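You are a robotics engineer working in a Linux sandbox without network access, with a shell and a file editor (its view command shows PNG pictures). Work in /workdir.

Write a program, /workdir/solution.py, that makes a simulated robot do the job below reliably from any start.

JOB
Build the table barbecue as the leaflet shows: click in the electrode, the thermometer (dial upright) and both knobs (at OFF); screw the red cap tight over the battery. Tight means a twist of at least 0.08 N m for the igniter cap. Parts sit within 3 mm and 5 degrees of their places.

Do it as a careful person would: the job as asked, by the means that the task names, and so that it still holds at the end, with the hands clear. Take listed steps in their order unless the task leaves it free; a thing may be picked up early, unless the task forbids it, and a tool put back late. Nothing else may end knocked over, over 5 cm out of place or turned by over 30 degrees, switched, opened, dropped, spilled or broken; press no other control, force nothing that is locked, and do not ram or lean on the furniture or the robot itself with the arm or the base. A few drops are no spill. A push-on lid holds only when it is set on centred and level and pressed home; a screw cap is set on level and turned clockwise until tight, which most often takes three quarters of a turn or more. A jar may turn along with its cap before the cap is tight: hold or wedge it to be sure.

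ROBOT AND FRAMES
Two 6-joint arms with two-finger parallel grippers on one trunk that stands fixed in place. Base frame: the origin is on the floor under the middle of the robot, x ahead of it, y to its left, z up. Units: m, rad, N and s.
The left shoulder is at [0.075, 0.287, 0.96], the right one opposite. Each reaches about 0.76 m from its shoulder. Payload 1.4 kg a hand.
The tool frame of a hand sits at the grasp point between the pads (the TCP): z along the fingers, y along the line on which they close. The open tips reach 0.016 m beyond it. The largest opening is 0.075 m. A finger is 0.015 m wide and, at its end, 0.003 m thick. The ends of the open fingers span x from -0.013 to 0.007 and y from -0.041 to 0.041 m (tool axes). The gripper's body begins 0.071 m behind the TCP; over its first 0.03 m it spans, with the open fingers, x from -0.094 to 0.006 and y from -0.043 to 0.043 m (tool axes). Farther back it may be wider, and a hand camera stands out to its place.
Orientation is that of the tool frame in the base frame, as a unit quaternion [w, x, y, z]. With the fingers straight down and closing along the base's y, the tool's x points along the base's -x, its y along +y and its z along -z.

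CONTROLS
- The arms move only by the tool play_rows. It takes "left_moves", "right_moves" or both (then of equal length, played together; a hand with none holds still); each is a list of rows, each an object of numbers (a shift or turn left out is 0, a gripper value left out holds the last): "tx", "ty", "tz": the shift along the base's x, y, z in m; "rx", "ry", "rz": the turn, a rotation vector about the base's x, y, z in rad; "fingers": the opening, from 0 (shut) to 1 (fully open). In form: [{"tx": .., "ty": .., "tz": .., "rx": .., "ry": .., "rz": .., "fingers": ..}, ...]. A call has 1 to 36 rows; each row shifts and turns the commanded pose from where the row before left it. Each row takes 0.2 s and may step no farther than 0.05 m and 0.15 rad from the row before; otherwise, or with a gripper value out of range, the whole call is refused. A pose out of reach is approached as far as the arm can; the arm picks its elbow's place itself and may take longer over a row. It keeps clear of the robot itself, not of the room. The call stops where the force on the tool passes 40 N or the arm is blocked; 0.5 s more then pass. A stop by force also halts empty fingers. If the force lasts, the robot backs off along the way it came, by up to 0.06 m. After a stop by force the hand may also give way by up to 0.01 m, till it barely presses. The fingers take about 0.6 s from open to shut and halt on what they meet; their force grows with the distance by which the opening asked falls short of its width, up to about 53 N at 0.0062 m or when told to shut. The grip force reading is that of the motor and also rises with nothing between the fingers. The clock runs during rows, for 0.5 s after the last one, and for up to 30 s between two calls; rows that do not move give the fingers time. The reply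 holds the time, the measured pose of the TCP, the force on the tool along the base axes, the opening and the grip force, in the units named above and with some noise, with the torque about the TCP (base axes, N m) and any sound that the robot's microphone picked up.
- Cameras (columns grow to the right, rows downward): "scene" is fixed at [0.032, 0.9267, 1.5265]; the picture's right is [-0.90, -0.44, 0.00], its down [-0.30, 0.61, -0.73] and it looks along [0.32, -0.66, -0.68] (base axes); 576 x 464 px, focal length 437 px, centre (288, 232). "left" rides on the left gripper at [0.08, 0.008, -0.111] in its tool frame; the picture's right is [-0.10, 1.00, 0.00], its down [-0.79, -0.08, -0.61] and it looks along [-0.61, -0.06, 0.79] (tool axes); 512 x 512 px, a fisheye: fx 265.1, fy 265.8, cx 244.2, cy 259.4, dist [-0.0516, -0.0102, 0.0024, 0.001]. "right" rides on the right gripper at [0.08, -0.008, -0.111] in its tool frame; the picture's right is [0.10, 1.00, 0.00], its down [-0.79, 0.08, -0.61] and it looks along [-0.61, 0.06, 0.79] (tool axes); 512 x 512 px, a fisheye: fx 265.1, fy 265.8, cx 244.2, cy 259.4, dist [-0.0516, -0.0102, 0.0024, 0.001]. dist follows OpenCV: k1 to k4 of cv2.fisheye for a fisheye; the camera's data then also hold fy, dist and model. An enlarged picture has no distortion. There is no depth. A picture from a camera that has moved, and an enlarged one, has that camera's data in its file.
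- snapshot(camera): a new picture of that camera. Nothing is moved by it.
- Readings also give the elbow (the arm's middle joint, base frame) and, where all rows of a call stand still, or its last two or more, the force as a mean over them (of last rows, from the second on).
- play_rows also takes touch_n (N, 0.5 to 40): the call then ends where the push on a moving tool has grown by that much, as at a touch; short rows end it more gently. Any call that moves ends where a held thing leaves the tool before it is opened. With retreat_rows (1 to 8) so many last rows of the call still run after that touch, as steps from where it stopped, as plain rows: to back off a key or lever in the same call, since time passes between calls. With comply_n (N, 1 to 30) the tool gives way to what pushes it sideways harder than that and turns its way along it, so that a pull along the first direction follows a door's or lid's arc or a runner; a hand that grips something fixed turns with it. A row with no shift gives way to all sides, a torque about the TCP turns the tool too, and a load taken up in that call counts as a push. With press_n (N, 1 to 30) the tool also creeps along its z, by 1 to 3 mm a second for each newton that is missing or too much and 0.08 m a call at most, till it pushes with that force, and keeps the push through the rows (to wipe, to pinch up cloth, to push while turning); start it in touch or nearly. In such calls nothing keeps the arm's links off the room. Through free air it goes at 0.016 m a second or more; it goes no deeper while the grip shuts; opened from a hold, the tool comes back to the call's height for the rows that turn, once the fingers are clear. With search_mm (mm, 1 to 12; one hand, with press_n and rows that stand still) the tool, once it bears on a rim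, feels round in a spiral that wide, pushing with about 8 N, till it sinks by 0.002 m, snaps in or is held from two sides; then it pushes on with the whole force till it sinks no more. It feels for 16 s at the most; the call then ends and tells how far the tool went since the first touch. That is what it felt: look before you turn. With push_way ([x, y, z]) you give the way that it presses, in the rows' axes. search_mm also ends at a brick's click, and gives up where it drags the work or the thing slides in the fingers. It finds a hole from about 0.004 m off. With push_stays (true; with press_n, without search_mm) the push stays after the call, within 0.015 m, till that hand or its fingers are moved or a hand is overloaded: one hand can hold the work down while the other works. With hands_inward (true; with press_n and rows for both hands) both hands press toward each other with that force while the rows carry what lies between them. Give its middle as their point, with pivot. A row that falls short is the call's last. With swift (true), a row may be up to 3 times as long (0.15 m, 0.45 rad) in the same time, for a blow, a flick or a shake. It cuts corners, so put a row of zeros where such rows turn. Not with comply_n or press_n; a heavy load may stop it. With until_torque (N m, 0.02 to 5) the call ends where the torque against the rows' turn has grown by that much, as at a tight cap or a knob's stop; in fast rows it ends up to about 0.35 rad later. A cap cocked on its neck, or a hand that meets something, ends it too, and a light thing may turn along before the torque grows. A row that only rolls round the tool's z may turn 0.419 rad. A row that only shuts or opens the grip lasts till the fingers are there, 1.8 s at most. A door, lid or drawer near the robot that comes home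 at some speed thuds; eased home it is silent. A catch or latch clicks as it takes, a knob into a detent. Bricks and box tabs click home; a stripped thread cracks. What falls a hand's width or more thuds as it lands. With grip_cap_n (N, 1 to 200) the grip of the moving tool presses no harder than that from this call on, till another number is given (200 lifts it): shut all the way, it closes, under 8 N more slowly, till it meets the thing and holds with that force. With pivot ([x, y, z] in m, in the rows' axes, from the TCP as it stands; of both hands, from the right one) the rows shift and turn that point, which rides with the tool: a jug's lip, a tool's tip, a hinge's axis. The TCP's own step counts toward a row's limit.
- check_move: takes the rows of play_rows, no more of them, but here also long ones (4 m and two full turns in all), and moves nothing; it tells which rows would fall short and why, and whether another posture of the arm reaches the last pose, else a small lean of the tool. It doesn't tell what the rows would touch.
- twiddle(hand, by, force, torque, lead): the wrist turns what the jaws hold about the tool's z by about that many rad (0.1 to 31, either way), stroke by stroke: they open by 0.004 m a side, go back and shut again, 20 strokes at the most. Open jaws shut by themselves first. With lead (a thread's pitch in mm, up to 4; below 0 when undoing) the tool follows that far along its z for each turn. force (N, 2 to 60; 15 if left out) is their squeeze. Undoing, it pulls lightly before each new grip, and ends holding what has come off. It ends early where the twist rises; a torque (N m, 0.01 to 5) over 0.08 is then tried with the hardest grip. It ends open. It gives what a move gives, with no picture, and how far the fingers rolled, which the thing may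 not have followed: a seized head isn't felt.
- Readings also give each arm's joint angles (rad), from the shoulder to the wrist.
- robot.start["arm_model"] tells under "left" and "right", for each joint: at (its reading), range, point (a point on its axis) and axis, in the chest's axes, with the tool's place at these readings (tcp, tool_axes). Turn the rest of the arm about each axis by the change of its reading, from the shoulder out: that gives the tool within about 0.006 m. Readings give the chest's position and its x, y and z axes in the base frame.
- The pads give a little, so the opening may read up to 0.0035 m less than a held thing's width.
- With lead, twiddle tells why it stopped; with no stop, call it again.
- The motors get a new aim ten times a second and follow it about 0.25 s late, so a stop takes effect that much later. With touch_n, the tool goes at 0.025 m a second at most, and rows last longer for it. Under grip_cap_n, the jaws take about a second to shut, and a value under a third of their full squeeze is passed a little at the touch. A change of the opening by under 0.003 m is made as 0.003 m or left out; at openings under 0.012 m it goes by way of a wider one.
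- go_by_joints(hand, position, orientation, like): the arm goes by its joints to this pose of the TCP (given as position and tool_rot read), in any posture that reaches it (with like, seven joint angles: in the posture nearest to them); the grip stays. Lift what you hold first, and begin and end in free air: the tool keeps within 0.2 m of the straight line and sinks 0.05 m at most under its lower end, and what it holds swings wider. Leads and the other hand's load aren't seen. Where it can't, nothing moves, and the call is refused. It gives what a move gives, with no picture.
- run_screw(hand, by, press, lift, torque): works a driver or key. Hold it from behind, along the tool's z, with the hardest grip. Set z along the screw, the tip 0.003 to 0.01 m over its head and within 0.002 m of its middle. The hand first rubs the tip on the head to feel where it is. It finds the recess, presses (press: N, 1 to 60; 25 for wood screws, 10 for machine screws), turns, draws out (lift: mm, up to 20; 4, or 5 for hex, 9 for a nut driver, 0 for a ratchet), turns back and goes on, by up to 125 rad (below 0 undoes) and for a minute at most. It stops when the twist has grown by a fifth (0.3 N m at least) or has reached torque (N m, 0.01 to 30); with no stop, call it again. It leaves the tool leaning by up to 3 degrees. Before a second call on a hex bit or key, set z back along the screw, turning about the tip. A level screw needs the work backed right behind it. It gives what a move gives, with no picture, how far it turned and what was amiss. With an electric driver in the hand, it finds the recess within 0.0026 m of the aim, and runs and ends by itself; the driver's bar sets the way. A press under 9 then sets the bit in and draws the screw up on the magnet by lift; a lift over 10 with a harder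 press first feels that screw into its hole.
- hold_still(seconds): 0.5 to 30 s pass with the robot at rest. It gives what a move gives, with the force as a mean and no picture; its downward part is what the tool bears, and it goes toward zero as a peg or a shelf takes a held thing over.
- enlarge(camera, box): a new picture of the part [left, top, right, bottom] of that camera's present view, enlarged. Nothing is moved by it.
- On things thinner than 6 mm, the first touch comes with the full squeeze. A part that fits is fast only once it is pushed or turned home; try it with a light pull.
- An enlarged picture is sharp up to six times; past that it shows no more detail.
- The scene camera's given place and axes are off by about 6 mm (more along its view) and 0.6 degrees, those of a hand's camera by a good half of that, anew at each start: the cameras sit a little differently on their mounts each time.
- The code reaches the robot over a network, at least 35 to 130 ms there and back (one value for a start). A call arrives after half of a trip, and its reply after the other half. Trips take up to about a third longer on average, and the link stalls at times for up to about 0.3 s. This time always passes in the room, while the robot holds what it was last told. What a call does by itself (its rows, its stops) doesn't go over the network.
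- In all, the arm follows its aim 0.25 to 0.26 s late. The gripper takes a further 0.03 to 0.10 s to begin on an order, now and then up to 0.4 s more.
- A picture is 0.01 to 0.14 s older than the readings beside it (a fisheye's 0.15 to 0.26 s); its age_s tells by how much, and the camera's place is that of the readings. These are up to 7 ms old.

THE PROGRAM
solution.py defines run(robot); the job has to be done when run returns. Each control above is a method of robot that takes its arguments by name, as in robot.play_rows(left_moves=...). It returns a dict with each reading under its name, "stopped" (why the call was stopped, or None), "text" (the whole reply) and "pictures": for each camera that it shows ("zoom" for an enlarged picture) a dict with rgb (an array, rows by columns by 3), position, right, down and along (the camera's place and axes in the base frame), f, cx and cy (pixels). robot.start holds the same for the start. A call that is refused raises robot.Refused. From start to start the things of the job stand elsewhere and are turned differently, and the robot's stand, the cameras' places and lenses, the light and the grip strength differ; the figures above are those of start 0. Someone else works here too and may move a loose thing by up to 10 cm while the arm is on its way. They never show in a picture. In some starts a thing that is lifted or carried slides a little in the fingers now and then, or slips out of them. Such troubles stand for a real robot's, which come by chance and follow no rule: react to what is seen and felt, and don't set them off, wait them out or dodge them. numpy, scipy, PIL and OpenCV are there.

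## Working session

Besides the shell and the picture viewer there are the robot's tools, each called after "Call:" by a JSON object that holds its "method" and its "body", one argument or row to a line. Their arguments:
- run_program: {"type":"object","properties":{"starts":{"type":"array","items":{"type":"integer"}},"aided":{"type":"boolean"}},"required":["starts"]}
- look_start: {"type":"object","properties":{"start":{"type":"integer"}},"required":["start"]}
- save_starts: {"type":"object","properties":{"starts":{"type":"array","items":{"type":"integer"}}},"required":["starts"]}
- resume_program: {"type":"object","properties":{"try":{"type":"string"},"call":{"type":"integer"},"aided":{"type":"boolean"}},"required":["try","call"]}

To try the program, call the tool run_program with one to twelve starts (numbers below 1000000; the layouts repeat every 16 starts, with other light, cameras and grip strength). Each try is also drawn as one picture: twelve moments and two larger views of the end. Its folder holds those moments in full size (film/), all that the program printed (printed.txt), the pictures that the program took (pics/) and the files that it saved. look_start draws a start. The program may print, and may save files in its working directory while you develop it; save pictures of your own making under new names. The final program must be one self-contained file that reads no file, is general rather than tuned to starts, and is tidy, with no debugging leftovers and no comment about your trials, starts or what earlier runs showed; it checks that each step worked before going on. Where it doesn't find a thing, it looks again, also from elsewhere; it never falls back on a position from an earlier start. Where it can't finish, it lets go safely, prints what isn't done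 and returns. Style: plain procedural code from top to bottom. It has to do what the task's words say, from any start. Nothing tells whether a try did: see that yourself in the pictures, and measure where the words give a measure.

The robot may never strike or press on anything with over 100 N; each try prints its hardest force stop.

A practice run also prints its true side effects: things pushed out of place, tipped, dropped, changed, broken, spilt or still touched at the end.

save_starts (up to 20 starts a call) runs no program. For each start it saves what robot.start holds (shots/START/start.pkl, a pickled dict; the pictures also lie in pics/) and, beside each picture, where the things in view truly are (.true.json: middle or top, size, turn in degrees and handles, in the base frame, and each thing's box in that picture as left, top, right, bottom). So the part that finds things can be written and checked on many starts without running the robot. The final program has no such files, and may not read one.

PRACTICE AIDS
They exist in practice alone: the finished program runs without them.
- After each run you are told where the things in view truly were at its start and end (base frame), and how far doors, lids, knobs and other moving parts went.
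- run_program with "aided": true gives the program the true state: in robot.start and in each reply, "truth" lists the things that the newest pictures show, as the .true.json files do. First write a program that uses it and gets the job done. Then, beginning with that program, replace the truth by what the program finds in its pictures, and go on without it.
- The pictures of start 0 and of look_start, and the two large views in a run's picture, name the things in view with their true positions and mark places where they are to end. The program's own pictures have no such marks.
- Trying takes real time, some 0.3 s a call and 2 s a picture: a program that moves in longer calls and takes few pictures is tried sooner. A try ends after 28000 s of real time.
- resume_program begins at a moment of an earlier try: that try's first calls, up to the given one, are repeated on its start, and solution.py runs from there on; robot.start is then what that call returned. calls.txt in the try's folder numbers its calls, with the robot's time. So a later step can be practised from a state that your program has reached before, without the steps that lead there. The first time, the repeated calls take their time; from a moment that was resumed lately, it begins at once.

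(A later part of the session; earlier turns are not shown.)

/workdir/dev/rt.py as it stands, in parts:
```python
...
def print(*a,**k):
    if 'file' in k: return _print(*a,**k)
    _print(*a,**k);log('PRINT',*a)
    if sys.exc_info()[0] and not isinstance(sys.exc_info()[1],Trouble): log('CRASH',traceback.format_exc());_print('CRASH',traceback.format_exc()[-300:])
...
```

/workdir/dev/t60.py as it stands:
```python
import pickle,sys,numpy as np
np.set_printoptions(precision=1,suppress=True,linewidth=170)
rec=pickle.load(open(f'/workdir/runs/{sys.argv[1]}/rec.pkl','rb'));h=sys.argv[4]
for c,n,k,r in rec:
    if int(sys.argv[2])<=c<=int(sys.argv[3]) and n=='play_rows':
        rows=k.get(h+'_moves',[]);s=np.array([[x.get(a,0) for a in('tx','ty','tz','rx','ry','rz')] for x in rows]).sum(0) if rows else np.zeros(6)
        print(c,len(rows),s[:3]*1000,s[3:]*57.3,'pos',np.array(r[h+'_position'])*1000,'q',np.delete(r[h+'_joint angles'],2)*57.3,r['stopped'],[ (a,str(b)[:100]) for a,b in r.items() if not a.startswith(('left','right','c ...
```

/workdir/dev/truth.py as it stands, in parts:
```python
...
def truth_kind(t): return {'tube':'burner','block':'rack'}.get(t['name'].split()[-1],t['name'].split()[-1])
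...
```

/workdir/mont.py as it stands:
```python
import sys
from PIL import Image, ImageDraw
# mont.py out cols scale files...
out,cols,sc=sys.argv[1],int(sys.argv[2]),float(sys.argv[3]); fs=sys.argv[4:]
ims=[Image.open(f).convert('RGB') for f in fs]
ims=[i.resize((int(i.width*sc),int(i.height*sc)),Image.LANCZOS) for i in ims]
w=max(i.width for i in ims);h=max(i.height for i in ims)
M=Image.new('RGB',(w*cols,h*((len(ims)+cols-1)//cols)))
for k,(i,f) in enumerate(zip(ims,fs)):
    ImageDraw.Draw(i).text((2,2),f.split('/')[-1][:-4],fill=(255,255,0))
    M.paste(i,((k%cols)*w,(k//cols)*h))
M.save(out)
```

Call:
{"method": "run_program", "body": {
  "starts": [82,83,96,84],
  "aided": true
}}

```text
start 82: the program ran to its end; ended at 2205 s after 1443 calls; force stops 0; side effects: none; picture: runs/053_start82/film.png
truly, at the start (base frame, m): barbecue firebox middle [0.506, 0.25, 0.799], turned -89.0 degrees; foil grease cup middle [0.368, 0.037, 0.751], turned -109.0 degrees; burner tube middle [0.564, -0.103, 0.751], turned -78.0 degrees; burner tube middle [0.664, -0.204, 0.751], turned 100.0 degrees; flame tent middle [0.588, 0.062, 0.751], turned -97.0 degrees; flame tent middle [0.562, -0.021, 0.751], turned -90.0 degrees; flame tent middle [0.749, -0.113, 0.751], turned -100.0 degrees; half grate middle [0.401, 0.635, 0.747], turned -86.0 degrees; half grate middle [0.405, 0.482, 0.747], turned -90.0 degrees; igniter battery middle [0.309, -0.209, 0.765], turned -51.0 degrees; barbecue hood middle [0.595, 0.563, 0.793], turned -90.0 degrees; spark electrode middle [0.472, 0.079, 0.746], turned 39.0 degrees; burner knob middle [0.36, -0.089, 0.752], turned 151.0 degrees; burner knob middle [0.367, -0.208, 0.752], turned -19.0 degrees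; igniter cap middle [0.326, -0.154, 0.752], turned -179.0 degrees; hood thermometer middle [0.433, -0.032, 0.758], turned -31.0 degrees
truly, at the end (base frame, m): barbecue firebox middle [0.506, 0.25, 0.799], turned -89.0 degrees; barbecue hood middle [0.538, 0.251, 0.901], turned -89.0 degrees; burner knob middle [0.413, 0.328, 0.847], turned -89.0 degrees; burner knob middle [0.416, 0.168, 0.847], turned -88.0 degrees; igniter cap middle [0.415, 0.248, 0.847], turned 48.0 degrees; hood thermometer middle [0.5, 0.251, 0.912], turned -88.0 degrees; parts block middle [0.453, -0.148, 0.754], turned -91.0 degrees
truly, parts that move: wall cupboard light button slides from 0 (shut) to 2 (open) mm: -0 at the start, -0 to -0 on the way, -0 at the end
tent: it has shifted in the fingers
battery: it does not sit right
battery: it does not sit right
The barbecue is built.

start 83: the program ran to its end; ended at 2422 s after 1590 calls; force stops 0; side effects: none; picture: runs/053_start83/film.png
truly, at the start (base frame, m): barbecue firebox middle [0.529, 0.202, 0.799], turned -89.0 degrees; foil grease cup middle [0.343, 0.078, 0.751], turned 11.0 degrees; burner tube middle [0.441, -0.034, 0.751], turned -2.0 degrees; burner tube middle [0.67, -0.231, 0.751], turned 73.0 degrees; flame tent middle [0.606, 0.016, 0.751], turned -88.0 degrees; flame tent middle [0.607, -0.059, 0.751], turned -85.0 degrees; flame tent middle [0.616, -0.144, 0.751], turned -82.0 degrees; half grate middle [0.432, 0.599, 0.747], turned -174.0 degrees; half grate middle [0.387, 0.426, 0.747], turned -90.0 degrees; igniter battery middle [0.375, -0.003, 0.765], turned -64.0 degrees; barbecue hood middle [0.666, 0.551, 0.793], turned -178.0 degrees; spark electrode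 middle [0.498, 0.028, 0.746], turned -156.0 degrees; burner knob middle [0.363, -0.129, 0.752], turned -72.0 degrees; burner knob middle [0.376, -0.227, 0.752], turned 101.0 degrees; igniter cap middle [0.546, -0.21, 0.752], turned 86.0 degrees; hood thermometer middle [0.428, -0.147, 0.763], turned 93.0 degrees
truly, at the end (base frame, m): barbecue firebox middle [0.582, 0.287, 0.799], turned -92.0 degrees; flame tent middle [0.606, 0.016, 0.751], turned -88.0 degrees; barbecue hood middle [0.614, 0.286, 0.901], turned -92.0 degrees; burner knob middle [0.493, 0.369, 0.847], turned -92.0 degrees; burner knob middle [0.488, 0.209, 0.847], turned -107.0 degrees; igniter cap middle [0.491, 0.289, 0.847], turned -10.0 degrees; hood thermometer middle [0.576, 0.287, 0.912], turned -90.0 degrees; parts block middle [0.464, -0.181, 0.754], turned -80.0 degrees
truly, parts that move: wall cupboard light button slides from 0 (shut) to 2 (open) mm: -0 at the start, -0 to -0 on the way, -0 at the end
burner: it is not where it was
tent: no free way
tent: no free way
tent: no free way
tent: no free way
tent: no free way
tent: no free way
tent: no free way
tent: no free way
tent: no free way
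tent: the firebox is not where it was
tent: the firebox is not where it was
grate: it is not where it was
thermometer: out of reach
thermometer: out of reach
thermometer: out of reach
thermometer: out of reach
thermometer: out of reach
The barbecue is built.

start 96: the program ran to its end; ended at 2141 s after 1449 calls; force stops 0; side effects: none; picture: runs/053_start96/film.png
truly, at the start (base frame, m): barbecue firebox middle [0.481, 0.205, 0.799], turned -94.0 degrees; foil grease cup middle [0.301, 0.087, 0.751], turned 5.0 degrees; burner tube middle [0.53, -0.197, 0.751], turned -92.0 degrees; burner tube middle [0.567, -0.254, 0.751], turned 107.0 degrees; flame tent middle [0.5, 0.009, 0.751], turned -85.0 degrees; flame tent middle [0.536, -0.068, 0.751], turned -87.0 degrees; flame tent middle [0.54, -0.139, 0.751], turned -90.0 degrees; half grate middle [0.364, 0.603, 0.747], turned -91.0 degrees; half grate middle [0.364, 0.452, 0.747], turned -90.0 degrees; igniter battery middle [0.724, -0.151, 0.765], turned -59.0 degrees; barbecue hood middle [0.611, 0.551, 0.793], turned -173.0 degrees; spark electrode middle [0.283, -0.043, 0.746], turned 0.0 degrees; burner knob middle [0.296, -0.149, 0.752], turned 119.0 degrees; burner knob middle [0.34, -0.254, 0.752], turned -6.0 degrees; igniter cap middle [0.275, -0.263, 0.752], turned 27.0 degrees; hood thermometer middle [0.361, -0.165, 0.76], turned -97.0 degrees
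truly, at the end (base frame, m): barbecue firebox middle [0.48, 0.205, 0.799], turned -94.0 degrees; barbecue hood middle [0.512, 0.203, 0.901], turned -94.0 degrees; burner knob middle [0.394, 0.291, 0.847], turned -93.0 degrees; burner knob middle [0.384, 0.131, 0.847], turned -94.0 degrees; igniter cap middle [0.389, 0.211, 0.847], turned -107.0 degrees; hood thermometer middle [0.474, 0.205, 0.912], turned -94.0 degrees; parts block middle [0.408, -0.202, 0.754], turned -98.0 degrees
tent: it slipped out
tent: it has swung too far in the fingers
hood: it slipped out
The barbecue is built.

start 84: the program ran to its end; ended at 2307 s after 1576 calls; force stops 0; side effects: none; picture: runs/053_start84/film.png
truly, at the start (base frame, m): barbecue firebox middle [0.51, 0.221, 0.799], turned 3.0 degrees; foil grease cup middle [0.358, 0.039, 0.751], turned -85.0 degrees; burner tube middle [0.574, -0.21, 0.751], turned -92.0 degrees; burner tube middle [0.64, -0.262, 0.751], turned 94.0 degrees; flame tent middle [0.564, 0.039, 0.751], turned -100.0 degrees; flame tent middle [0.613, -0.061, 0.751], turned -99.0 degrees; flame tent middle [0.603, -0.144, 0.751], turned -86.0 degrees; half grate middle [0.401, 0.6, 0.747], turned -91.0 degrees; half grate middle [0.394, 0.43, 0.747], turned -92.0 degrees; igniter battery middle [0.376, -0.08, 0.765], turned -99.0 degrees; barbecue hood middle [0.595, 0.513, 0.793], turned -90.0 degrees; spark electrode middle [0.388, -0.037, 0.746], turned -65.0 degrees; burner knob middle [0.32, -0.076, 0.752], turned -126.0 degrees; burner knob middle [0.362, -0.171, 0.752], turned -132.0 degrees; igniter cap middle [0.381, -0.251, 0.752], turned 160.0 degrees; hood thermometer middle [0.46, -0.148, 0.764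], turned -92.0 degrees
truly, at the end (base frame, m): barbecue firebox middle [0.51, 0.221, 0.799], turned 3.0 degrees; barbecue hood middle [0.507, 0.252, 0.901], turned 3.0 degrees; burner knob middle [0.435, 0.125, 0.847], turned 3.0 degrees; burner knob middle [0.595, 0.134, 0.847], turned 4.0 degrees; igniter cap middle [0.515, 0.129, 0.847], turned -121.0 degrees; hood thermometer middle [0.509, 0.214, 0.912], turned 2.0 degrees; parts block middle [0.458, -0.176, 0.754], turned -92.0 degrees
burner: it slipped out
tent: it has swung too far in the fingers
battery: it does not sit right
battery: it does not sit right
The barbecue is built.
```

```bash
cd /workdir; python dev/audit.py 053 | cut -c1-260; grep -nE "PRINT|SAVE|FIND_FIREBOX|CRASH|LOSE" runs/053_start83/log.txt | cut -c1-130
```

```text
053_start82 box moved 0; ele 1.4 cup 0.8 bur 1.1 bur 1.1 ten 0.7 ten 0.5 ten 0.5 gra 1.6 gra 0.9 kno 1.3 kno 1.1 bat 0.8 cap 0.6 hoo 1.6 the 1.2
053_start83 box moved 99; ele 1.2 cup 0.7 bur 1.4 bur 1.0 ten 51.2 !![ 4.  -2.3 51. ] t2 y1 @682 tent:NONE ten 0.9 gra 1.4 gra 1.3 kno 1.8 kno 1.3 !![ 1.  -0.7 -0.5] t0 y15 @1584 bat 1.3 cap 1.3 hoo 1.5 the 1.1
053_start84 box moved 0; ele 1.3 cup 0.8 bur 1.1 bur 1.1 ten 0.8 ten 1.3 ten 0.6 gra 0.7 gra 1.9 kno 1.5 kno 1.0 bat 0.4 cap 0.7 hoo 1.5 the 1.0
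053_start96 box moved 1; ele 1.2 cup 0.8 bur 1.8 bur 1.1 ten 1.6 ten 2.3 ten 1.7 gra 1.6 gra 1.5 kno 1.4 kno 0.7 bat 1.3 cap 0.5 hoo 1.6 the 1.2
192:  55   112 SAVE survey real 145
217:  76   145  SAVE took electrode real 161
235:  92   170  SAVE down electrode real 178
253: 109   189  SAVE took electrode real 189
308: 145   234  SAVE put electrode real 227
330: 163   256  SAVE took cup real 238
384: 195   297  SAVE put cup real 268
415: 214   328  SAVE took burner 2 real 285
440: 230   349  SAVE down burner 2 real 298
466: 249   377  SAVE took burner 2 real 312
523: 285   420  SAVE put burner 2 real 346
549: 306   452  SAVE took burner 1 real 363
569: 323   477  SAVE down burner 1 real 381
577: 331   494  LOSE burner 1
579: 331   494 PRINT burner: it is not where it was
610: 358   528  SAVE took burner 1 real 410
681: 397   576  SAVE put burner 1 real 453
708: 418   616  SAVE took tent 1 real 478
713: 418   616 PRINT tent: no free way
728: 426   634 PRINT tent: no free way
742: 429   647 PRINT tent: no free way
747: 429   647 PRINT tent: no free way
788: 459   721  SAVE down tent 1 real 588
809: 476   745  SAVE took tent 1 real 602
857: 508   789  SAVE put tent 1 real 635
883: 526   818  SAVE took tent 2 real 650
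888: 526   818 PRINT tent: no free way
898: 532   832 PRINT tent: no free way
903: 532   832 PRINT tent: no free way
913: 535   848 PRINT tent: no free way
925: 537   848 PRINT tent: no free way
951: 553   889  SAVE down tent 2 real 738
961: 561   902  LOSE thermometer
1042: 608   982  SAVE took tent 2 real 792
1050: 611   989 PRINT tent: the firebox is not where it was
1067: 615  1001 PRINT tent: the firebox is not where it was
1076: 617  1001   LOSE burner 2
1098: 635  1035   SAVE down tent 2 real 849
1130: 658  1070   FIND_FIREBOX_ANEW 
1137: 661  1091   FIND_FIREBOX_ANEW 
1170: 682  1158  SAVE took tent 1 real 970
1192: 700  1183  SAVE down tent 1 real 984
1214: 717  1203  SAVE took tent 1 real 994
1343: 794  1286  SAVE put tent 1 real 1059
1360: 811  1309  SAVE took grate 1 real 1075
1442: 859  1377  SAVE put grate 1 real 1140
1448: 864  1384  LOSE grate 2
1450: 864  1384 PRINT grate: it is not where it was
1482: 890  1419  SAVE took grate 2 real 1167
1541: 929  1478  SAVE put grate 2 real 1223
1561: 948  1504  SAVE took knob 2 real 1237
1613: 983  1550  SAVE put knob 2 real 1288
1632:1001  1573  SAVE took knob 1 real 1300
1692:1043  1634  SAVE put knob 1 real 1355
1711:1058  1652  SAVE took battery real 1365
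1786:1107  1706  SAVE put battery real 1413
1812:1127  1738  SAVE took cap real 1429
1827:1142  1756  SAVE down cap real 1440
1848:1158  1781  SAVE took cap real 1452
1986:1325  2046  SAVE put cap real 1648
2010:1346  2074  SAVE took hood real 1666
2029:1363  2098  SAVE down hood real 1684
2046:1379  2117  SAVE took hood real 1696
2087:1408  2155  SAVE put hood real 1732
2112:1427  2184  SAVE took thermometer real 1751
2132:1445  2216  SAVE down thermometer real 1773
2157:1465  2245  SAVE took thermometer real 1791
2175:1482  2268  SAVE down thermometer real 1806
2194:1500  2296  SAVE took thermometer real 1821
2262:1541  2343  SAVE put thermometer real 1874
2265:1541  2343 PRINT thermometer: out of reach
2274:1544  2347 PRINT thermometer: out of reach
2283:1547  2351 PRINT thermometer: out of reach
2292:1550  2355 PRINT thermometer: out of reach
2301:1553  2362 PRINT thermometer: out of reach
2347:1584  2412  SAVE put thermometer real 1936
2352:1590  2422 PRINT The barbecue is built.
```

```bash
cd /workdir && W=150 ./lg 053_start83 397 460 | cut -c1-150 | head -110
```

```text
 397 576 see burner 2 397 Z False 0.42 187 0.0 -0.0 0.0 |0.0 -0.0 0.0
 397 576 see burner 2 395 W True 0.51 134 0.9 0.7 -1.7 |-0.1 0.0 0.1
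 397 576 SEAT burner 1 believed -0.4 0.3 0.0 |0.5 0.1 0.3 true [-0.5 -0.1 1.] tilt 0 yaw 0
 397 576 friction [0.6 4. 1.2 5. 4.2 3.3] [0.4 3. 1. 5. 4.2 4.3]
 397 576 SAVE put burner 1 real 453
 397 576 TRAVEL right [354. 54. 926.] tilt 11
 397 576 TRAVEL left [220. 480. 970.] tilt 0
 401 596 see firebox 401 W True 0.62 440 2.0 -0.6 1.6 |0.0 -0.2 -0.1
 401 596 see battery 401 W True 0.82 61 -0.0 -0.3 0.1 |-0.0 -0.0 0.1
 401 596 see stand 401 W True 0.85 110 0.2 -0.6 -0.9 |0.0 0.1 -0.1
 401 596 stand now [-0.9 -10.3] missing 0
 401 596 TAKE tent 1 right cost 3.6
 401 596 TRAVEL right [601. -59. 786.] tilt 40
 405 602 see firebox 405 W True 0.67 130 -1.8 0.6 0.4 |0.0 0.1 0.2
 405 602 see tent 1 405 W True 0.79 153 -0.4 -0.1 0.0 |0.0 0.1 -0.4
 406 602 see tent 1 406 Z True 0.77 181 0.1 0.0 0.2 |-0.0 -0.0 -0.1
 406 602 see tent 2 405 W True 0.70 195 0.2 0.1 -0.1 |0.0 0.0 -0.1
 406 602 see tent 3 405 W True 0.62 189 -0.1 0.1 0.4 |0.1 0.0 -0.1
 406 602 home_in 0 calls [1.1 -0.8 1.] -> [1.1 -0.8 1.] rot [-0.1 -0.2 -0.]
 408 604 see tent 1 408 Z True 0.74 203 -0.5 0.5 -0.4 |0.1 0.1 -0.0
 409 606 > [0.7 0.9 -0.6] did [3.4 0.8 -0.2] at [2.4 -0.4 0.6] F [-4.1 -2.2 0.7] 
 410 607 > [-2. 0.3 -0.5] did [-3.6 1.8 -1.9] at [-1.2 1.4 -1.3] F [4. 1.6 -1.] 
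 411 608 > [1. -1.1 1.1] did [2.4 0.7 2.8] at [1.1 2.1 1.5] F [0.3 0.1 -1.3] 
 411 608 home_in 3 calls [-1. -1.2 0.7] -> [1.1 2.1 1.5] rot [0.2 -0.5 -0.]
 412 609 > [-0.7 -1.3 -4.] did [-1.2 -1.7 -2.6] at [-0. 0.4 10.9] F [-1.4 -0.8 1.] 
 413 610 > [0. -0.3 -4.] did [-1.5 -0.9 -6.2] at [-1.5 -0.5 4.6] F [-4. -1.9 0.7] 
 414 611 > [0.9 0.3 -4.] w [-1. 0. -0.] did [0.4 -0. -5.1] at [-1.1 -0.5 -0.5] F [-4.5 -2.1 1.2] 
 414 611 lower 3 calls [1.1 2.1 13.5] -> [-1.1 -0.5 -0.5] rot [-0.3 0.7 -0.2]
 418 616 see tent 1 418 Z True 0.60 190 -0.1 0.3 -0.3 |0.4 0.2 0.2
 418 616 held 0.8 0.3 0.8 |-0.4 -0.3 0.1
 418 616 friction [0.6 4. 1.2 5. 4.2 3.3] [0.6 3.7 2.2 5. 4.2 4.3]
 418 616 SAVE took tent 1 real 478
 418 616 SET_DOWN tent 1 table [365. 55. -0.]
 418 616 TRAVEL right [359. 55. 787.] tilt 40
 418 616 TROUBLE travel no free way
 418 616 TROUBLE set_down no free way
 418 616 PRINT tent: no free way
 418 616 RECOVER tent
 418 616 BACK_OFF right
 423 630 TRAVEL right [435. 120. 985.] tilt 40
 425 634 see firebox 425 W True 0.61 673 3.8 0.3 3.6 |0.2 -0.4 -0.2
 425 634 see stand 425 W True 0.79 137 -0.1 -1.3 0.0 |0.1 0.1 -0.2
 425 634 stand now [-0.9 -10.4] missing 0
 425 634 CHECK_LAYER burner
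 426 634 see firebox 426 W True 0.62 648 -0.0 0.0 0.0 |0.0 -0.0 0.0
 426 634 see burner 1 426 W True 0.74 87 -0.2 0.6 1.3 |0.1 0.1 -0.1
 426 634 see burner 2 426 W True 0.70 94 0.5 -0.8 0.0 |0.1 0.1 -0.1
 426 634 SET_DOWN tent 1 table [365. 55. -0.]
 426 634 TRAVEL right [359. 55. 787.] tilt 40
 426 634 TROUBLE travel no free way
 426 634 TROUBLE set_down no free way
 426 634 PRINT tent: no free way
 426 634 RECOVER tent
 426 634 BACK_OFF right
 426 634 TRAVEL right [427. 159. 948.] tilt 46
 428 647 see firebox 428 W True 0.72 603 0.6 2.7 2.8 |0.5 -0.1 -0.1
 428 647 see stand 428 W True 0.74 89 -0.4 -1.5 0.1 |0.0 0.0 -0.2
 428 647 stand now [-1.2 -10.8] missing 0
 428 647 CHECK_LAYER burner
 429 647 see firebox 429 W True 0.72 602 -0.2 0.1 0.1 |0.0 0.0 0.0
 429 647 SET_DOWN tent 1 table [365. 55. 0.]
 429 647 TRAVEL right [359. 53. 787.] tilt 40
 429 647 TROUBLE travel no free way
 429 647 TROUBLE set_down no free way
 429 647 TROUBLE recover no free way
 429 647 PRINT tent: no free way
 429 647 SET_DOWN tent 1 table [365. 55. 0.]
 429 647 TRAVEL right [359. 55. 787.] tilt 40
 429 647 TROUBLE travel no free way
 429 647 TROUBLE set_down no free way
 429 647 PRINT tent: no free way
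 429 647 RECOVER tent
 429 647 BACK_OFF right
 429 647 TRAVEL right [499. 82. 936.] tilt 52
 431 670 see firebox 431 W True 0.63 547 3.7 0.7 3.2 |0.2 -0.5 -0.0
 431 670 see stand 431 W True 0.68 94 -0.2 0.4 0.0 |0.0 0.0 0.0
 431 670 stand now [-1.3 -10.8] missing 0
 431 670 CHECK_LAYER burner
 432 670 see firebox 432 W True 0.63 536 0.1 -0.0 -0.1 |0.0 -0.0 0.0
 432 670 see burner 1 432 W True 0.65 172 0.2 -0.1 0.2 |-0.1 0.1 -0.1
 432 670 SET_DOWN tent 1 table [365. 55. -0.]
 432 670 TRAVEL right [359. 55. 787.] tilt 40
 434 690 home_in 0 calls [-0.9 -0.5 -1.8] -> [-0.9 -0.5 -1.8] rot [0.7 0.2 0.3]
 436 693 > [-2.7 -2.9 -2.2] did [-3.3 -2.4 -2.5] at [-0.4 0.7 -0.1] F [1.9 1.8 -1.4] 
 436 693 home_in 1 calls [2.9 3.1 2.3] -> [-0.4 0.7 -0.1] rot [0.3 -0.1 0.2]
 439 698 > [2.1 1.4 1.2] did [1.4 0.9 0.6] at [-0.9 -0.8 -0.8] F [-1. -1.8 -0.1] 
 439 698 home_in 1 calls [-2.3 -1.6 -1.4] -> [-0.9 -0.8 -0.8] rot [-0.1 0.2 -0.1]
 441 700 > [-1.6 -0.6 0.6] did [-3.8 -0.4 0.3] at [-1.9 0.3 -0.4] F [1.2 2.2 -1.3] 
 441 700 home_in 1 calls [2. 0.7 -0.8] -> [-1.9 0.3 -0.4] rot [-0.1 -0.1 0.3]
 442 702 home_in 0 calls [0.1 -1.2 1.4] -> [0.1 -1.2 1.4] rot [-0.2 -0.1 -0.1]
 444 705 > [-1.8 -0.1 -1.7] did [-1.5 -0. -2.6] at [0.6 0.1 -0.6] F [-0.5 -1.5 0.2] 
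 444 705 home_in 1 calls [2.1 0.1 2.] -> [0.6 0.1 -0.6] rot [0.1 -0.1 -0.1]
 446 707 see firebox 446 W True 0.62 268 0.1 3.9 3.9 |0.6 -0.1 0.1
 446 707 see tent 1 446 W True 0.64 142 0.0 -0.2 -6.0 |-0.5 0.7 0.1
 447 708 > [0.7 4.6 8.5] did [1.4 4.4 8.6] at [0.7 -0.5 -0.3] F [0.7 0.3 -2.2] 
 447 708 home_in 1 calls [-0.7 -4.9 -9.] -> [0.7 -0.5 -0.3] rot [-0.3 0.5 0.2]
 449 711 > [0.6 -1.8 -2.] did [0.4 0.4 -2.4] at [-0.7 3.4 14.3] F [-0.1 0.1 0.6] 
 450 712 > [0.4 -1.2 -2.] did [0.4 -0.2 -1.9] at [-0.2 3.3 12.5] F [-0.2 -0.1 0.7] 
 451 714 > [0.1 0. -2.] did [0.7 -0.3 -1.3] at [0.5 3. 11.1] F [-1.3 -2.1 0.9] 
 452 715 > [-0.3 0. -2.] did [-0.2 0.6 -0.4] at [0.3 3.6 10.8] F [-2.6 -1.9 3.7] 
 453 716 > [-0. 0. -2.] did [0.6 0.6 0.5] at [0.8 4.2 11.3] F [-1.9 -0.3 4.9] 
 454 717 > [0. 0. 2.8] did [0.1 0.1 -0.1] at [0.9 4.3 11.1] F [0.7 2.1 -1.1] 
 454 717 lower 6 calls [-1. 3. 16.7] -> [0.9 4.3 11.1] rot [0.4 -0.2 0.2]
 454 717 LET_GO tent 1
 458 721 see firebox 458 W True 0.60 284 0.5 2.9 3.6 |0.5 -0.2 0.0
 458 721 see tent 1 458 W True 0.78 155 1.2 -2.8 0.2 |-0.0 0.1 -0.1
 459 721 see tent 1 459 Z True 0.75 180 0.1 0.1 0.2 |-0.1 0.1 0.0
 459 721 see thermometer 458 W True 0.69 163 -2.0 -1.0 0.0 |-0.1 -0.2 -0.1
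 459 721 see battery 458 W True 0.69 129 -0.0 -0.6 0.0 |-0.0 0.0 -0.2
 459 721 see rack 458 W True 0.70 128 -4.4 4.7 1.6 |0.3 -0.1 2.0
```

```bash
cd /workdir && W=150 ./lg 053_start83 526 700 | grep -v " cand \| marks " | cut -c1-140 | head -170
```

```text
 526 818 see tent 2 526 Z True 0.69 216 -0.0 0.2 -0.2 |0.1 0.0 -0.4
 526 818 held 2.4 0.2 0.9 |0.1 -0.1 0.4
 526 818 friction [0.6 4. 1.1 5. 4.2 3.3] [0.9 3.4 0.4 5. 4.2 4.3]
 526 818 SAVE took tent 2 real 650
 526 818 SET_DOWN tent 2 table [365. 55. 0.]
 526 818 TRAVEL right [349. 50. 789.] tilt 30
 526 818 TROUBLE travel no free way
 526 818 TROUBLE set_down no free way
 526 818 PRINT tent: no free way
 526 818 RECOVER tent
 526 818 BACK_OFF right
 531 832 CHECK_LAYER tent
 532 832 see firebox 532 W False 0.40 215 0.0 0.0 0.0 |0.0 -0.0 -0.0
 532 832 SET_DOWN tent 2 table [365. 55. 0.]
 532 832 TRAVEL right [349. 50. 789.] tilt 30
 532 832 TROUBLE travel no free way
 532 832 TROUBLE set_down no free way
 532 832 TROUBLE recover no free way
 532 832 PRINT tent: no free way
 532 832 SET_DOWN tent 2 table [365. 55. -0.]
 532 832 TRAVEL right [349. 50. 789.] tilt 30
 532 832 TROUBLE travel no free way
 532 832 TROUBLE set_down no free way
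 532 832 PRINT tent: no free way
 532 832 RECOVER tent
 532 832 BACK_OFF right
 533 848 CHECK_LAYER tent
 534 848 see firebox 534 W True 0.65 215 3.7 -0.7 0.8 |-0.0 -0.2 -0.4
 535 848 see tent 1 535 Z True 0.86 70 1.6 -0.3 0.6 |0.0 0.7 -0.3
 535 848 SET_DOWN tent 2 table [365. 55. 0.]
 535 848 TRAVEL right [349. 50. 789.] tilt 30
 535 848 TROUBLE travel no free way
 535 848 TROUBLE set_down no free way
 535 848 PRINT tent: no free way
 535 848 RECOVER tent
 535 848 BACK_OFF right
 535 848 CHECK_LAYER tent
 536 848 see firebox 536 W True 0.66 218 0.2 -0.4 -0.3 |-0.0 0.0 -0.1
 537 848 see tent 1 537 Z True 0.84 60 0.5 -0.2 -0.4 |0.1 0.1 -0.1
 537 848 SET_DOWN tent 2 table [365. 55. 0.]
 537 848 TRAVEL right [349. 50. 789.] tilt 30
 537 848 TROUBLE travel no free way
 537 848 TROUBLE set_down no free way
 537 848 TROUBLE recover no free way
 537 848 SKIPPED tent
 537 848 PRINT tent: no free way
 537 848 SET_DOWN tent 2 table [365. -70. -0.]
 537 848 TRAVEL right [348. -70. 789.] tilt 30
 539 870 see firebox 539 W False 0.31 286 0.0 -0.0 0.0 |-0.0 0.0 -0.0
 539 870 see firebox 539 W False 0.34 249 0.0 -0.0 0.0 |-0.0 0.0 -0.0
 539 870 see tent 2 539 W True 0.64 141 0.0 -0.2 0.5 |-1.1 2.1 0.5
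 540 874 > [-5.5 4.7 -6.] w [-2.3 0. -0.] did [-9.5 5.1 -9.4] at [-3.7 0.1 -3.] F [0.2 -0.1 0.3] 
 541 876 > [3.5 -0.1 2.9] did [3. 1.5 1.8] at [-0.7 1.5 -1.2] F [0.1 0.3 -1.8] 
 541 876 home_in 2 calls [5.8 -5. 6.3] -> [-0.7 1.5 -1.2] rot [-0.9 0.5 -0.]
 543 878 > [0.5 -0.1 -2.] did [0.2 -1.1 -2.7] at [-0.6 -0.9 13.2] F [-1.2 -0.8 1.1] 
 544 880 > [0.4 0.6 -2.] did [1.1 2.1 -2.2] at [0.5 1.1 11.] F [-1. -1. 0.5] 
 545 881 > [-0.3 -0.7 -2.] did [0.2 -0.2 -1.6] at [0.7 1. 9.4] F [-0.5 -0.5 0.3] 
 546 882 > [-0.4 -0.6 -2.] did [0.2 -0.1 -0.1] at [0.9 0.9 9.3] F [-0.5 -0.6 2.9] 
 547 883 > [-0. -0. -2.] did [2.7 2. -0.2] at [3.6 2.8 9.1] F [-3.4 -2.3 8.8] 
 548 884 > [0. 0. 2.1] did [-0.6 0.1 -0.6] at [2.9 2.9 8.5] F [0.9 1.4 -1.1] 
 548 884 lower 6 calls [-0.8 0.2 16.] -> [2.9 2.9 8.5] rot [0.1 0.7 0.5]
 548 884 LET_GO tent 2
 552 889 see firebox 552 W True 0.57 268 -2.0 2.1 0.4 |0.1 0.0 0.3
 552 889 see tent 2 552 W True 0.74 159 0.4 -0.5 -0.2 |0.0 0.1 -0.0
 553 889 see tent 2 553 Z True 0.75 187 0.5 0.1 0.1 |-0.0 0.1 0.0
 553 889 see knob 1 552 W True 0.76 156 -0.7 -0.2 -0.4 |0.0 0.0 -0.4
 553 889 see thermometer 552 W True 0.46 143 -7.4 -5.3 3.0 |-1.6 17.9 -0.5
 553 889 see battery 552 W True 0.68 117 -0.8 1.1 0.3 |-0.0 0.0 0.8
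 553 889 see knob 2 552 W True 0.70 228 -9.9 6.2 -0.7 |-0.0 -0.1 0.4
 553 889 see rack 552 W True 0.56 127 -4.0 -1.4 1.3 |0.3 0.4 1.3
 553 889 friction [0.6 4. 1.1 5. 4.2 3.3] [1.3 2.7 0.5 5. 4.2 4.3]
 553 889 SAVE down tent 2 real 738
 553 889 TAKE tent 2 left cost 2.5
 553 889 TRAVEL left [372. -63. 788.] tilt 20
 553 889 TRAVEL right [230. -490. 890.] tilt 0
 559 902 see firebox 559 W True 0.56 230 -1.4 -1.1 -2.4 |-0.3 0.3 0.0
 559 902 see tent 2 559 W True 0.70 173 1.4 -0.6 0.8 |-0.1 -0.1 0.1
 560 902 see tent 2 560 Z True 0.67 171 0.5 0.0 0.1 |0.0 -0.0 0.0
 560 902 see knob 1 559 W True 0.70 158 -0.1 -0.1 0.1 |-0.0 0.0 -0.3
 560 902 see thermometer 559 W False 0.16 81 -0.0 0.0 0.0 |-0.0 -0.0 0.0
 561 902 see thermometer 561 Z False 0.09 205 -0.0 0.0 0.0 |-0.0 -0.0 0.0
 561 902 LOSE thermometer
 561 902 see battery 559 W True 0.63 141 0.4 0.4 0.4 |0.0 0.0 -0.5
 561 902 see knob 2 559 W True 0.70 252 -0.7 0.1 0.4 |-0.1 -0.1 0.5
 561 902 see rack 559 W True 0.60 129 5.2 -2.1 -1.4 |-0.0 0.2 -1.1
 561 902 SEARCH ['firebox']
 561 902 TRAVEL right [443. -138. 908.] tilt 6
 561 902 TRAVEL left [220. 480. 970.] tilt 0
 561 902 home_in 0 calls [-0. -0. -0.] -> [-0. -0. -0.] rot [0. 0. 0.]
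 563 906 > [-2.1 -1.9 -0.6] did [-1.6 -0.9 -0.1] at [0.7 1.3 0.5] F [0.3 -0. -0.8] 
 563 906 home_in 1 calls [2.3 2.2 0.6] -> [0.7 1.3 0.5] rot [-0.1 -0.1 -0.2]
 564 909 home_in 0 calls [1.5 -0.4 -0.7] -> [1.5 -0.4 -0.7] rot [-0.2 0.2 0.1]
 565 911 home_in 0 calls [-1.4 -0.1 0.9] -> [-1.4 -0.1 0.9] rot [-0.1 -0.1 0.]
 567 915 > [3.5 14.5 0.7] w [0. 2.3 -0.] did [-0.2 -0.8 1.5] at [-3.9 -16.1 0.9] F [-0. -10.9 -0.8] 
 568 916 > [3.8 15.3 -0.8] w [0. 2.7 -0.] did [1.6 9.7 0.7] at [-2.4 -6.4 1.6] F [-1.3 -10.3 0.6] 
 568 916 home_in 2 calls [-3.7 -15.3 -0.7] -> [-2.4 -6.4 1.6] rot [-2.7 -0.3 1.]
 569 918 TROUBLE travel the arm met something on its way
 569 918 TROUBLE travel the arm met something on its way
 569 918 TRAVEL right [389. -118. 905.] tilt 0
 569 918 TRAVEL left [220. 480. 970.] tilt 0
 569 918 home_in 0 calls [-0. -0. -0.] -> [-0. -0. -0.] rot [0. 0. 0.]
 571 921 > [6.1 26.9 2.9] w [1.8 5.2 -1.6] did [2.9 16.5 3.6] at [-3.6 -11.8 0.6] F [-3.6 -9.2 -2.] 
 572 922 > [3.4 11.2 -0.6] w [0. 3. -0.] did [3.6 7.9 0.7] at [0. -3.8 1.3] F [-2.5 -11. 2.2] 
 572 922 home_in 2 calls [-6.4 -28.3 -3.] -> [0. -3.8 1.3] rot [-0.9 -0. 0.8]
 574 926 > [-1.4 -2.1 1.4] did [3.8 28. 5.] at [5.4 30.3 3.5] F [1.2 -1.8 -0.3] 
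 575 927 > [-5.2 -28.8 -3.3] w [0. -5.8 1.8] did [-5.4 -16.2 -3.5] at [0. 14.1 -0.] F [-2.8 2.6 1.5] 
 575 927 home_in 2 calls [1.6 2.4 -1.6] -> [0. 14.1 -0.] rot [3.9 0.1 -0.]
 577 931 > [-0.9 5.4 2.] w [0. 1.8 -0.] did [0.8 8.7 3.7] at [1.8 3. 1.7] F [2.8 -0.6 -0.6] 
 578 932 > [-1.7 -2.8 -1.6] did [-3.3 -0.9 -2.6] at [-1.5 2. -0.9] F [-0.7 0.6 0.2] 
 578 932 home_in 2 calls [0.9 -5.7 -2.1] -> [-1.5 2. -0.9] rot [0.8 -0.7 0.2]
 580 936 > [-0.1 4.9 -0.7] did [-0.2 6.5 -0.5] at [-0.1 1.3 0.2] F [3.2 -1.3 -0.4] 
 580 936 home_in 1 calls [0.1 -5.1 0.7] -> [-0.1 1.3 0.2] rot [-0.5 -0.1 0.3]
 582 939 > [-1. 2.4 0.9] did [-1.5 2.7 1.1] at [-0.3 -0.1 0.1] F [0.1 -0.5 -1.4] 
 582 939 home_in 1 calls [1.2 -2.8 -1.] -> [-0.3 -0.1 0.1] rot [-0.1 0.4 0.3]
 586 948 see firebox 586 W False 0.28 83 0.0 0.0 -0.0 |-0.0 0.0 0.0
 586 948 see tent 2 586 W True 0.72 219 -0.9 -4.6 -1.9 |-0.7 0.2 0.1
 586 948 see knob 1 586 W True 0.81 151 -0.5 0.4 -0.4 |-0.0 0.0 -0.6
 586 948 see knob 2 586 W True 0.66 153 -0.4 -0.1 0.2 |0.1 0.0 -0.0
 586 948 see cap 586 W True 0.84 57 -0.0 0.4 -0.6 |0.0 0.0 0.0
 586 948 see rack 586 W True 0.71 223 4.0 -2.6 -1.6 |-0.4 -0.1 -1.5
 586 948 see stand 586 W True 0.63 82 0.3 -0.1 0.2 |0.1 0.0 -0.0
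 587 948 stand now [-2.2 -10.3] missing 0
 587 948 TRUE cup [587. 272. 30.] tilt 0
 587 948 TRUE burner [573. 193. 42.] tilt 0
 587 948 TRUE burner [599. 350. 42.] tilt 0
 587 948 TRUE tent [585. 271. 72.] tilt 0
 587 948 TRUE tent [371. -70. 0.] tilt 0
 587 948 TRUE grate [386. 446. 0.] tilt 0
 587 948 TRUE knob [351.1 -123.3 0.] tilt 0
 587 948 TRUE thermometer [372. -157. 36.] tilt 180
 587 948 TAKE tent 2 left cost 2.6
 587 948 TRAVEL left [380. -69. 788.] tilt 20
 587 948 TRAVEL right [230. -490. 890.] tilt 0
 592 963 see firebox 592 W False 0.42 224 0.0 0.0 0.0 |-0.0 0.0 -0.0
 592 963 see firebox 592 W False 0.47 196 0.0 0.0 0.0 |-0.0 0.0 -0.0
 592 963 see tent 2 592 W True 0.73 174 0.3 -1.3 1.1 |-0.2 0.0 0.0
 593 963 see tent 2 593 Z True 0.71 175 0.1 0.0 0.4 |-0.0 0.1 0.1
 593 963 see knob 1 592 W True 0.71 164 -0.1 -0.1 0.8 |-0.1 0.1 -0.1
 593 963 see thermometer 592 W True 0.71 114 1.3 0.5 2.6 |-3.9 1.5 0.2
 593 963 see battery 592 W True 0.66 143 0.2 0.0 -0.1 |0.0 -0.0 0.3
 593 963 see knob 2 592 W True 0.72 263 0.1 -0.0 -0.0 |-0.1 -0.0 0.3
 593 963 see rack 592 W True 0.59 134 -0.2 0.1 -0.0 |-0.0 0.2 0.0
 593 963 home_in 0 calls [-1.8 -0.3 -0.2] -> [-1.8 -0.3 -0.2] rot [-0.1 0.2 -0.2]
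 595 967 see tent 2 595 Z True 0.70 174 0.3 0.1 0.6 |-0.0 0.0 0.0
 596 969 > [-0.9 -1.8 1.1] did [0.8 -3. 2.8] at [1.9 -0.8 1.5] F [1.6 -1.8 -0.9] 
 597 970 > [-1.6 0.7 -1.3] did [-1.6 2.1 -1.6] at [0.3 1.2 -0.1] F [2. -2. -0.9] 
 598 971 > [-0.2 -0.9 0.1] did [1.1 -1.5 1.5] at [1.4 -0.2 1.4] F [-0.8 0.9 -0.6] 
 598 971 home_in 3 calls [1.1 2.2 -1.3] -> [1.4 -0.2 1.4] rot [-0. -0.7 -0.2]
 599 972 > [-0.9 0.1 -4.] did [-1.4 0.5 -3.4] at [0. 0.3 10.] F [-0.3 0.5 1.4] 
 600 973 > [-0. -0.2 -4.] did [0.9 -0.7 -4.6] at [0.9 -0.4 5.4] F [-2.3 3. 0.4] 
 601 974 > [-0.6 0.3 -4.] w [-0.6 0. 0.] did [-1.2 1.2 -3.8] at [-0.3 0.8 1.6] F [-1.4 2.2 1.1] 
 602 976 > [0.2 -0.5 -2.1] w [-0.5 0. 0.] did [-0.1 -0. -0.7] at [-0.4 0.7 0.9] F [-1.5 2.4 3.4] 
 603 977 > [0. -0. -1.4] w [-0.3 0. 0.] did [0.2 0. -0.1] at [-0.1 0.8 0.8] F [-2.6 4.1 6.] 
 604 978 > [0. 0. 0.7] did [-0.2 -1.2 0.7] at [-0.4 -0.5 1.5] F [1.8 -1.9 1.1] 
 604 978 lower 6 calls [1.4 -0.2 13.4] -> [-0.4 -0.5 1.5] rot [0.6 -0.6 -0.7]
 608 982 see tent 2 608 Z True 0.74 162 0.1 -0.3 0.9 |-0.4 0.2 0.7
 608 982 held -0.2 -0.3 0.6 |0.1 1.4 -0.8
 608 982 friction [1. 4.3 0.7 5. 7.5 3.3] [1.3 2.7 0.5 5. 4.2 4.3]
 608 982 SAVE took tent 2 real 792
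 608 982 FEED_IN tent 2 roll 0
 608 982 TRAVEL left [568. 286. 919.] tilt 21
 611 989 see firebox 611 W False 0.27 674 -0.0 0.0 -0.0 |0.0 -0.0 -0.0
 611 989 see firebox 611 W False 0.28 507 -0.0 0.0 -0.0 |0.0 -0.0 -0.0
 611 989 see tent 2 611 W True 0.59 159 -0.1 -0.0 0.2 |-0.1 0.2 -0.0
 611 989 SEAT tent 2 believed 0.4 -2.4 83.1 |-0.6 -1.0 -0.1 true [74.4 -33.4 83.] tilt 0 yaw -170
 611 989 TROUBLE feed_in the firebox is not where it was
 611 989 PRINT tent: the firebox is not where it was
 611 989 RECOVER tent
 611 989 BACK_OFF left
 611 989 CHECK_LAYER tent
```

```bash
cd /workdir && cat > dev/t95.py <<'E'
# true positions of things as they change, picture by picture
import sys
exec(open('/workdir/dev/rt.py').read())
run=glob.glob(f'/workdir/runs/{sys.argv[1]}*')[0];last={}
for f in sorted(glob.glob(run+'/ov/[0-9]*.pkl')):
    n=int(f[-8:-4])
    if not int(sys.argv[2])<=n<=int(sys.argv[3]): continue
    l,st=pickle.load(open(f,'rb'))
    for k in sys.argv[4:]:
        c=sorted((tuple(t['centre']),t['yaw'],t.get('tilt',0)) for t in l['truth'] if truth_kind(t)==k)
        if c and c!=last.get(k): print(n,k,c);last[k]=c
E
python dev/t95.py 053_start83 400 700 firebox thermometer rack| cut -c1-150; python dev/t60.py 053_start83 561 586 left | cut -c1-200
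```

```text
401 firebox [((0.529, 0.202, 0.799), -89.0, 0)]
401 thermometer [((0.428, -0.147, 0.763), 93.0, 6)]
465 rack [((0.464, -0.18, 0.754), -79.0, 0)]
539 thermometer [((0.372, -0.157, 0.758), 87.0, 180)]
559 rack [((0.464, -0.181, 0.754), -80.0, 0)]
586 firebox [((0.556, 0.277, 0.799), -99.0, 0)]
658 firebox [((0.582, 0.287, 0.799), -92.0, 0)]
562 7 [14.3 27.2 15.6] [0.1 1.6 1.8] pos [394.2 -24.9 797.6] q [ 44.8  48.6  76.7  44.7 102.8  47.6] None []
563 3 [-2.7 -2.5 -0.6] [ 0.   0.  -0.4] pos [391.8 -27.4 797.7] q [ 45.2  48.6  76.7  44.7 102.8  47.6] None []
564 6 [15.4 28.2  9. ] [0.6 1.  2.3] pos [408.5   1.1 805.5] q [ 41.1  47.3  77.1  46.4 102.1  45.8] None []
565 6 [11.1 29.5 10.1] [0.6 0.8 1.8] pos [418.2  30.6 816.3] q [ 37.4  44.7  79.1  47.5 101.7  44. ] None []
566 6 [11.6 29.6  8.4] [0.4 1.1 1.9] pos [428.2  47.7 824.4] q [33.8 43.6 79.1 48.4 98.5 42.8] None []
567 4 [ 4.7 16.5  0.5] [ 2.9 -1.3  1.4] pos [430.3  51.  825.3] q [33.1 42.7 80.5 47.1 98.2 43.2] None []
568 3 [ 3.4 15.2 -1. ] [ 2.6 -0.9  1.3] pos [431.9  60.9 825.7] q [32.4 41.9 81.7 47.  99.4 43.4] None []
569 7 [ 8.2 34.1  7.6] [2.1 1.8 0.7] pos [436.1  75.3 828.3] q [ 31.2  42.4  80.2  49.4 101.1  42.3] stopped in row 4 (left hand): the force on the tool changed by as much as was asked; the commanded 
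570 7 [ 4.3 30.5 11.4] [-0.1  1.4  1.5] pos [439.1  82.2 835.9] q [27.8 40.8 81.3 49.  94.6 42. ] None []
571 4 [ 7.8 28.3  3.4] [ 6.2 -1.6  0.6] pos [442.5 100.1 839.3] q [26.5 40.5 80.9 51.  97.  41.4] None []
572 3 [ 2.7 11.4 -1.3] [ 2.8 -1.   0.7] pos [446.  109.3 838.9] q [26.2 40.5 81.1 51.  99.8 41.3] None []
573 8 [ 0.9 28.2  7.6] [-1.   1.8  0.8] pos [450.  142.8 845.4] q [22.1 38.5 82.8 51.6 99.7 38.4] None []
574 3 [-1.9 -3.2  1.4] [-0.  -0.1 -0.5] pos [451.6 165.7 849.6] q [ 21.9  37.9  83.2  52.7 106.2  35.9] None []
575 4 [ -5.3 -28.8  -7.4] [-5.7  2.   0.4] pos [445.5 146.4 845.9] q [ 23.3  39.   82.1  53.5 103.   37.1] None []
576 9 [ 2.1 17.  13.4] [-4.   0.4  1.5] pos [448.4 158.3 853.5] q [19.3 36.7 84.  52.3 97.1 36.4] None []
577 4 [0.6 9.8 1.8] [ 3.5 -1.2  0.2] pos [448.6 166.  856.8] q [ 19.5  35.8  84.6  52.4 100.2  36.3] None []
578 3 [-3.1 -2.2 -7. ] [ 0.4  1.  -0.4] pos [445.8 164.9 854.2] q [ 19.8  36.   85.   52.4 100.2  36.3] None []
579 7 [ 1.3 23.7 15.1] [-2.7  1.3  1.7] pos [446.6 187.9 864.7] q [15.9 34.5 84.9 54.4 98.  34.4] None []
580 3 [-0.1  4.7 -0.6] [0.1 0.2 0.6] pos [446.3 194.5 864.1] q [15.1 34.4 85.3 54.4 97.9 34. ] None []
581 6 [-3.  27.   8.1] [0.2 1.  1.5] pos [444.6 218.5 871.4] q [11.8 33.3 85.4 56.2 97.6 32.2] None []
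582 3 [-1.   2.4  0.9] [0.  0.  0.3] pos [443.4 221.3 872.7] q [11.4 33.2 85.3 56.8 97.6 32.2] None []
583 4 [-2.1 13.9  3.9] [-0.   0.   0.6] pos [437.4 238.5 877.2] q [ 9.1 31.2 87.4 56.7 97.4 30.4] None []
584 13 [-209.7  230.2   91.8] [-10.6   5.4  26.7] pos [230.5 467.2 970.8] q [-46.3   4.7 102.3  75.6  87.9   2. ] None []
585 0 [0. 0. 0.] [0. 0. 0.] pos [230.5 467.2 970.9] q [-46.3   4.8 102.3  75.6  87.8   1.9] None []
```

```bash
cd /workdir && ls runs/053_start83/ov | sed -n '/0525/,/0612/p' | grep png | tr '\n' ' '; python mont.py v/a.png 3 0.8 runs/053_start83/ov/{0446,0532,0539,0552,0559,0586}.png
```

```text
(no output)
```

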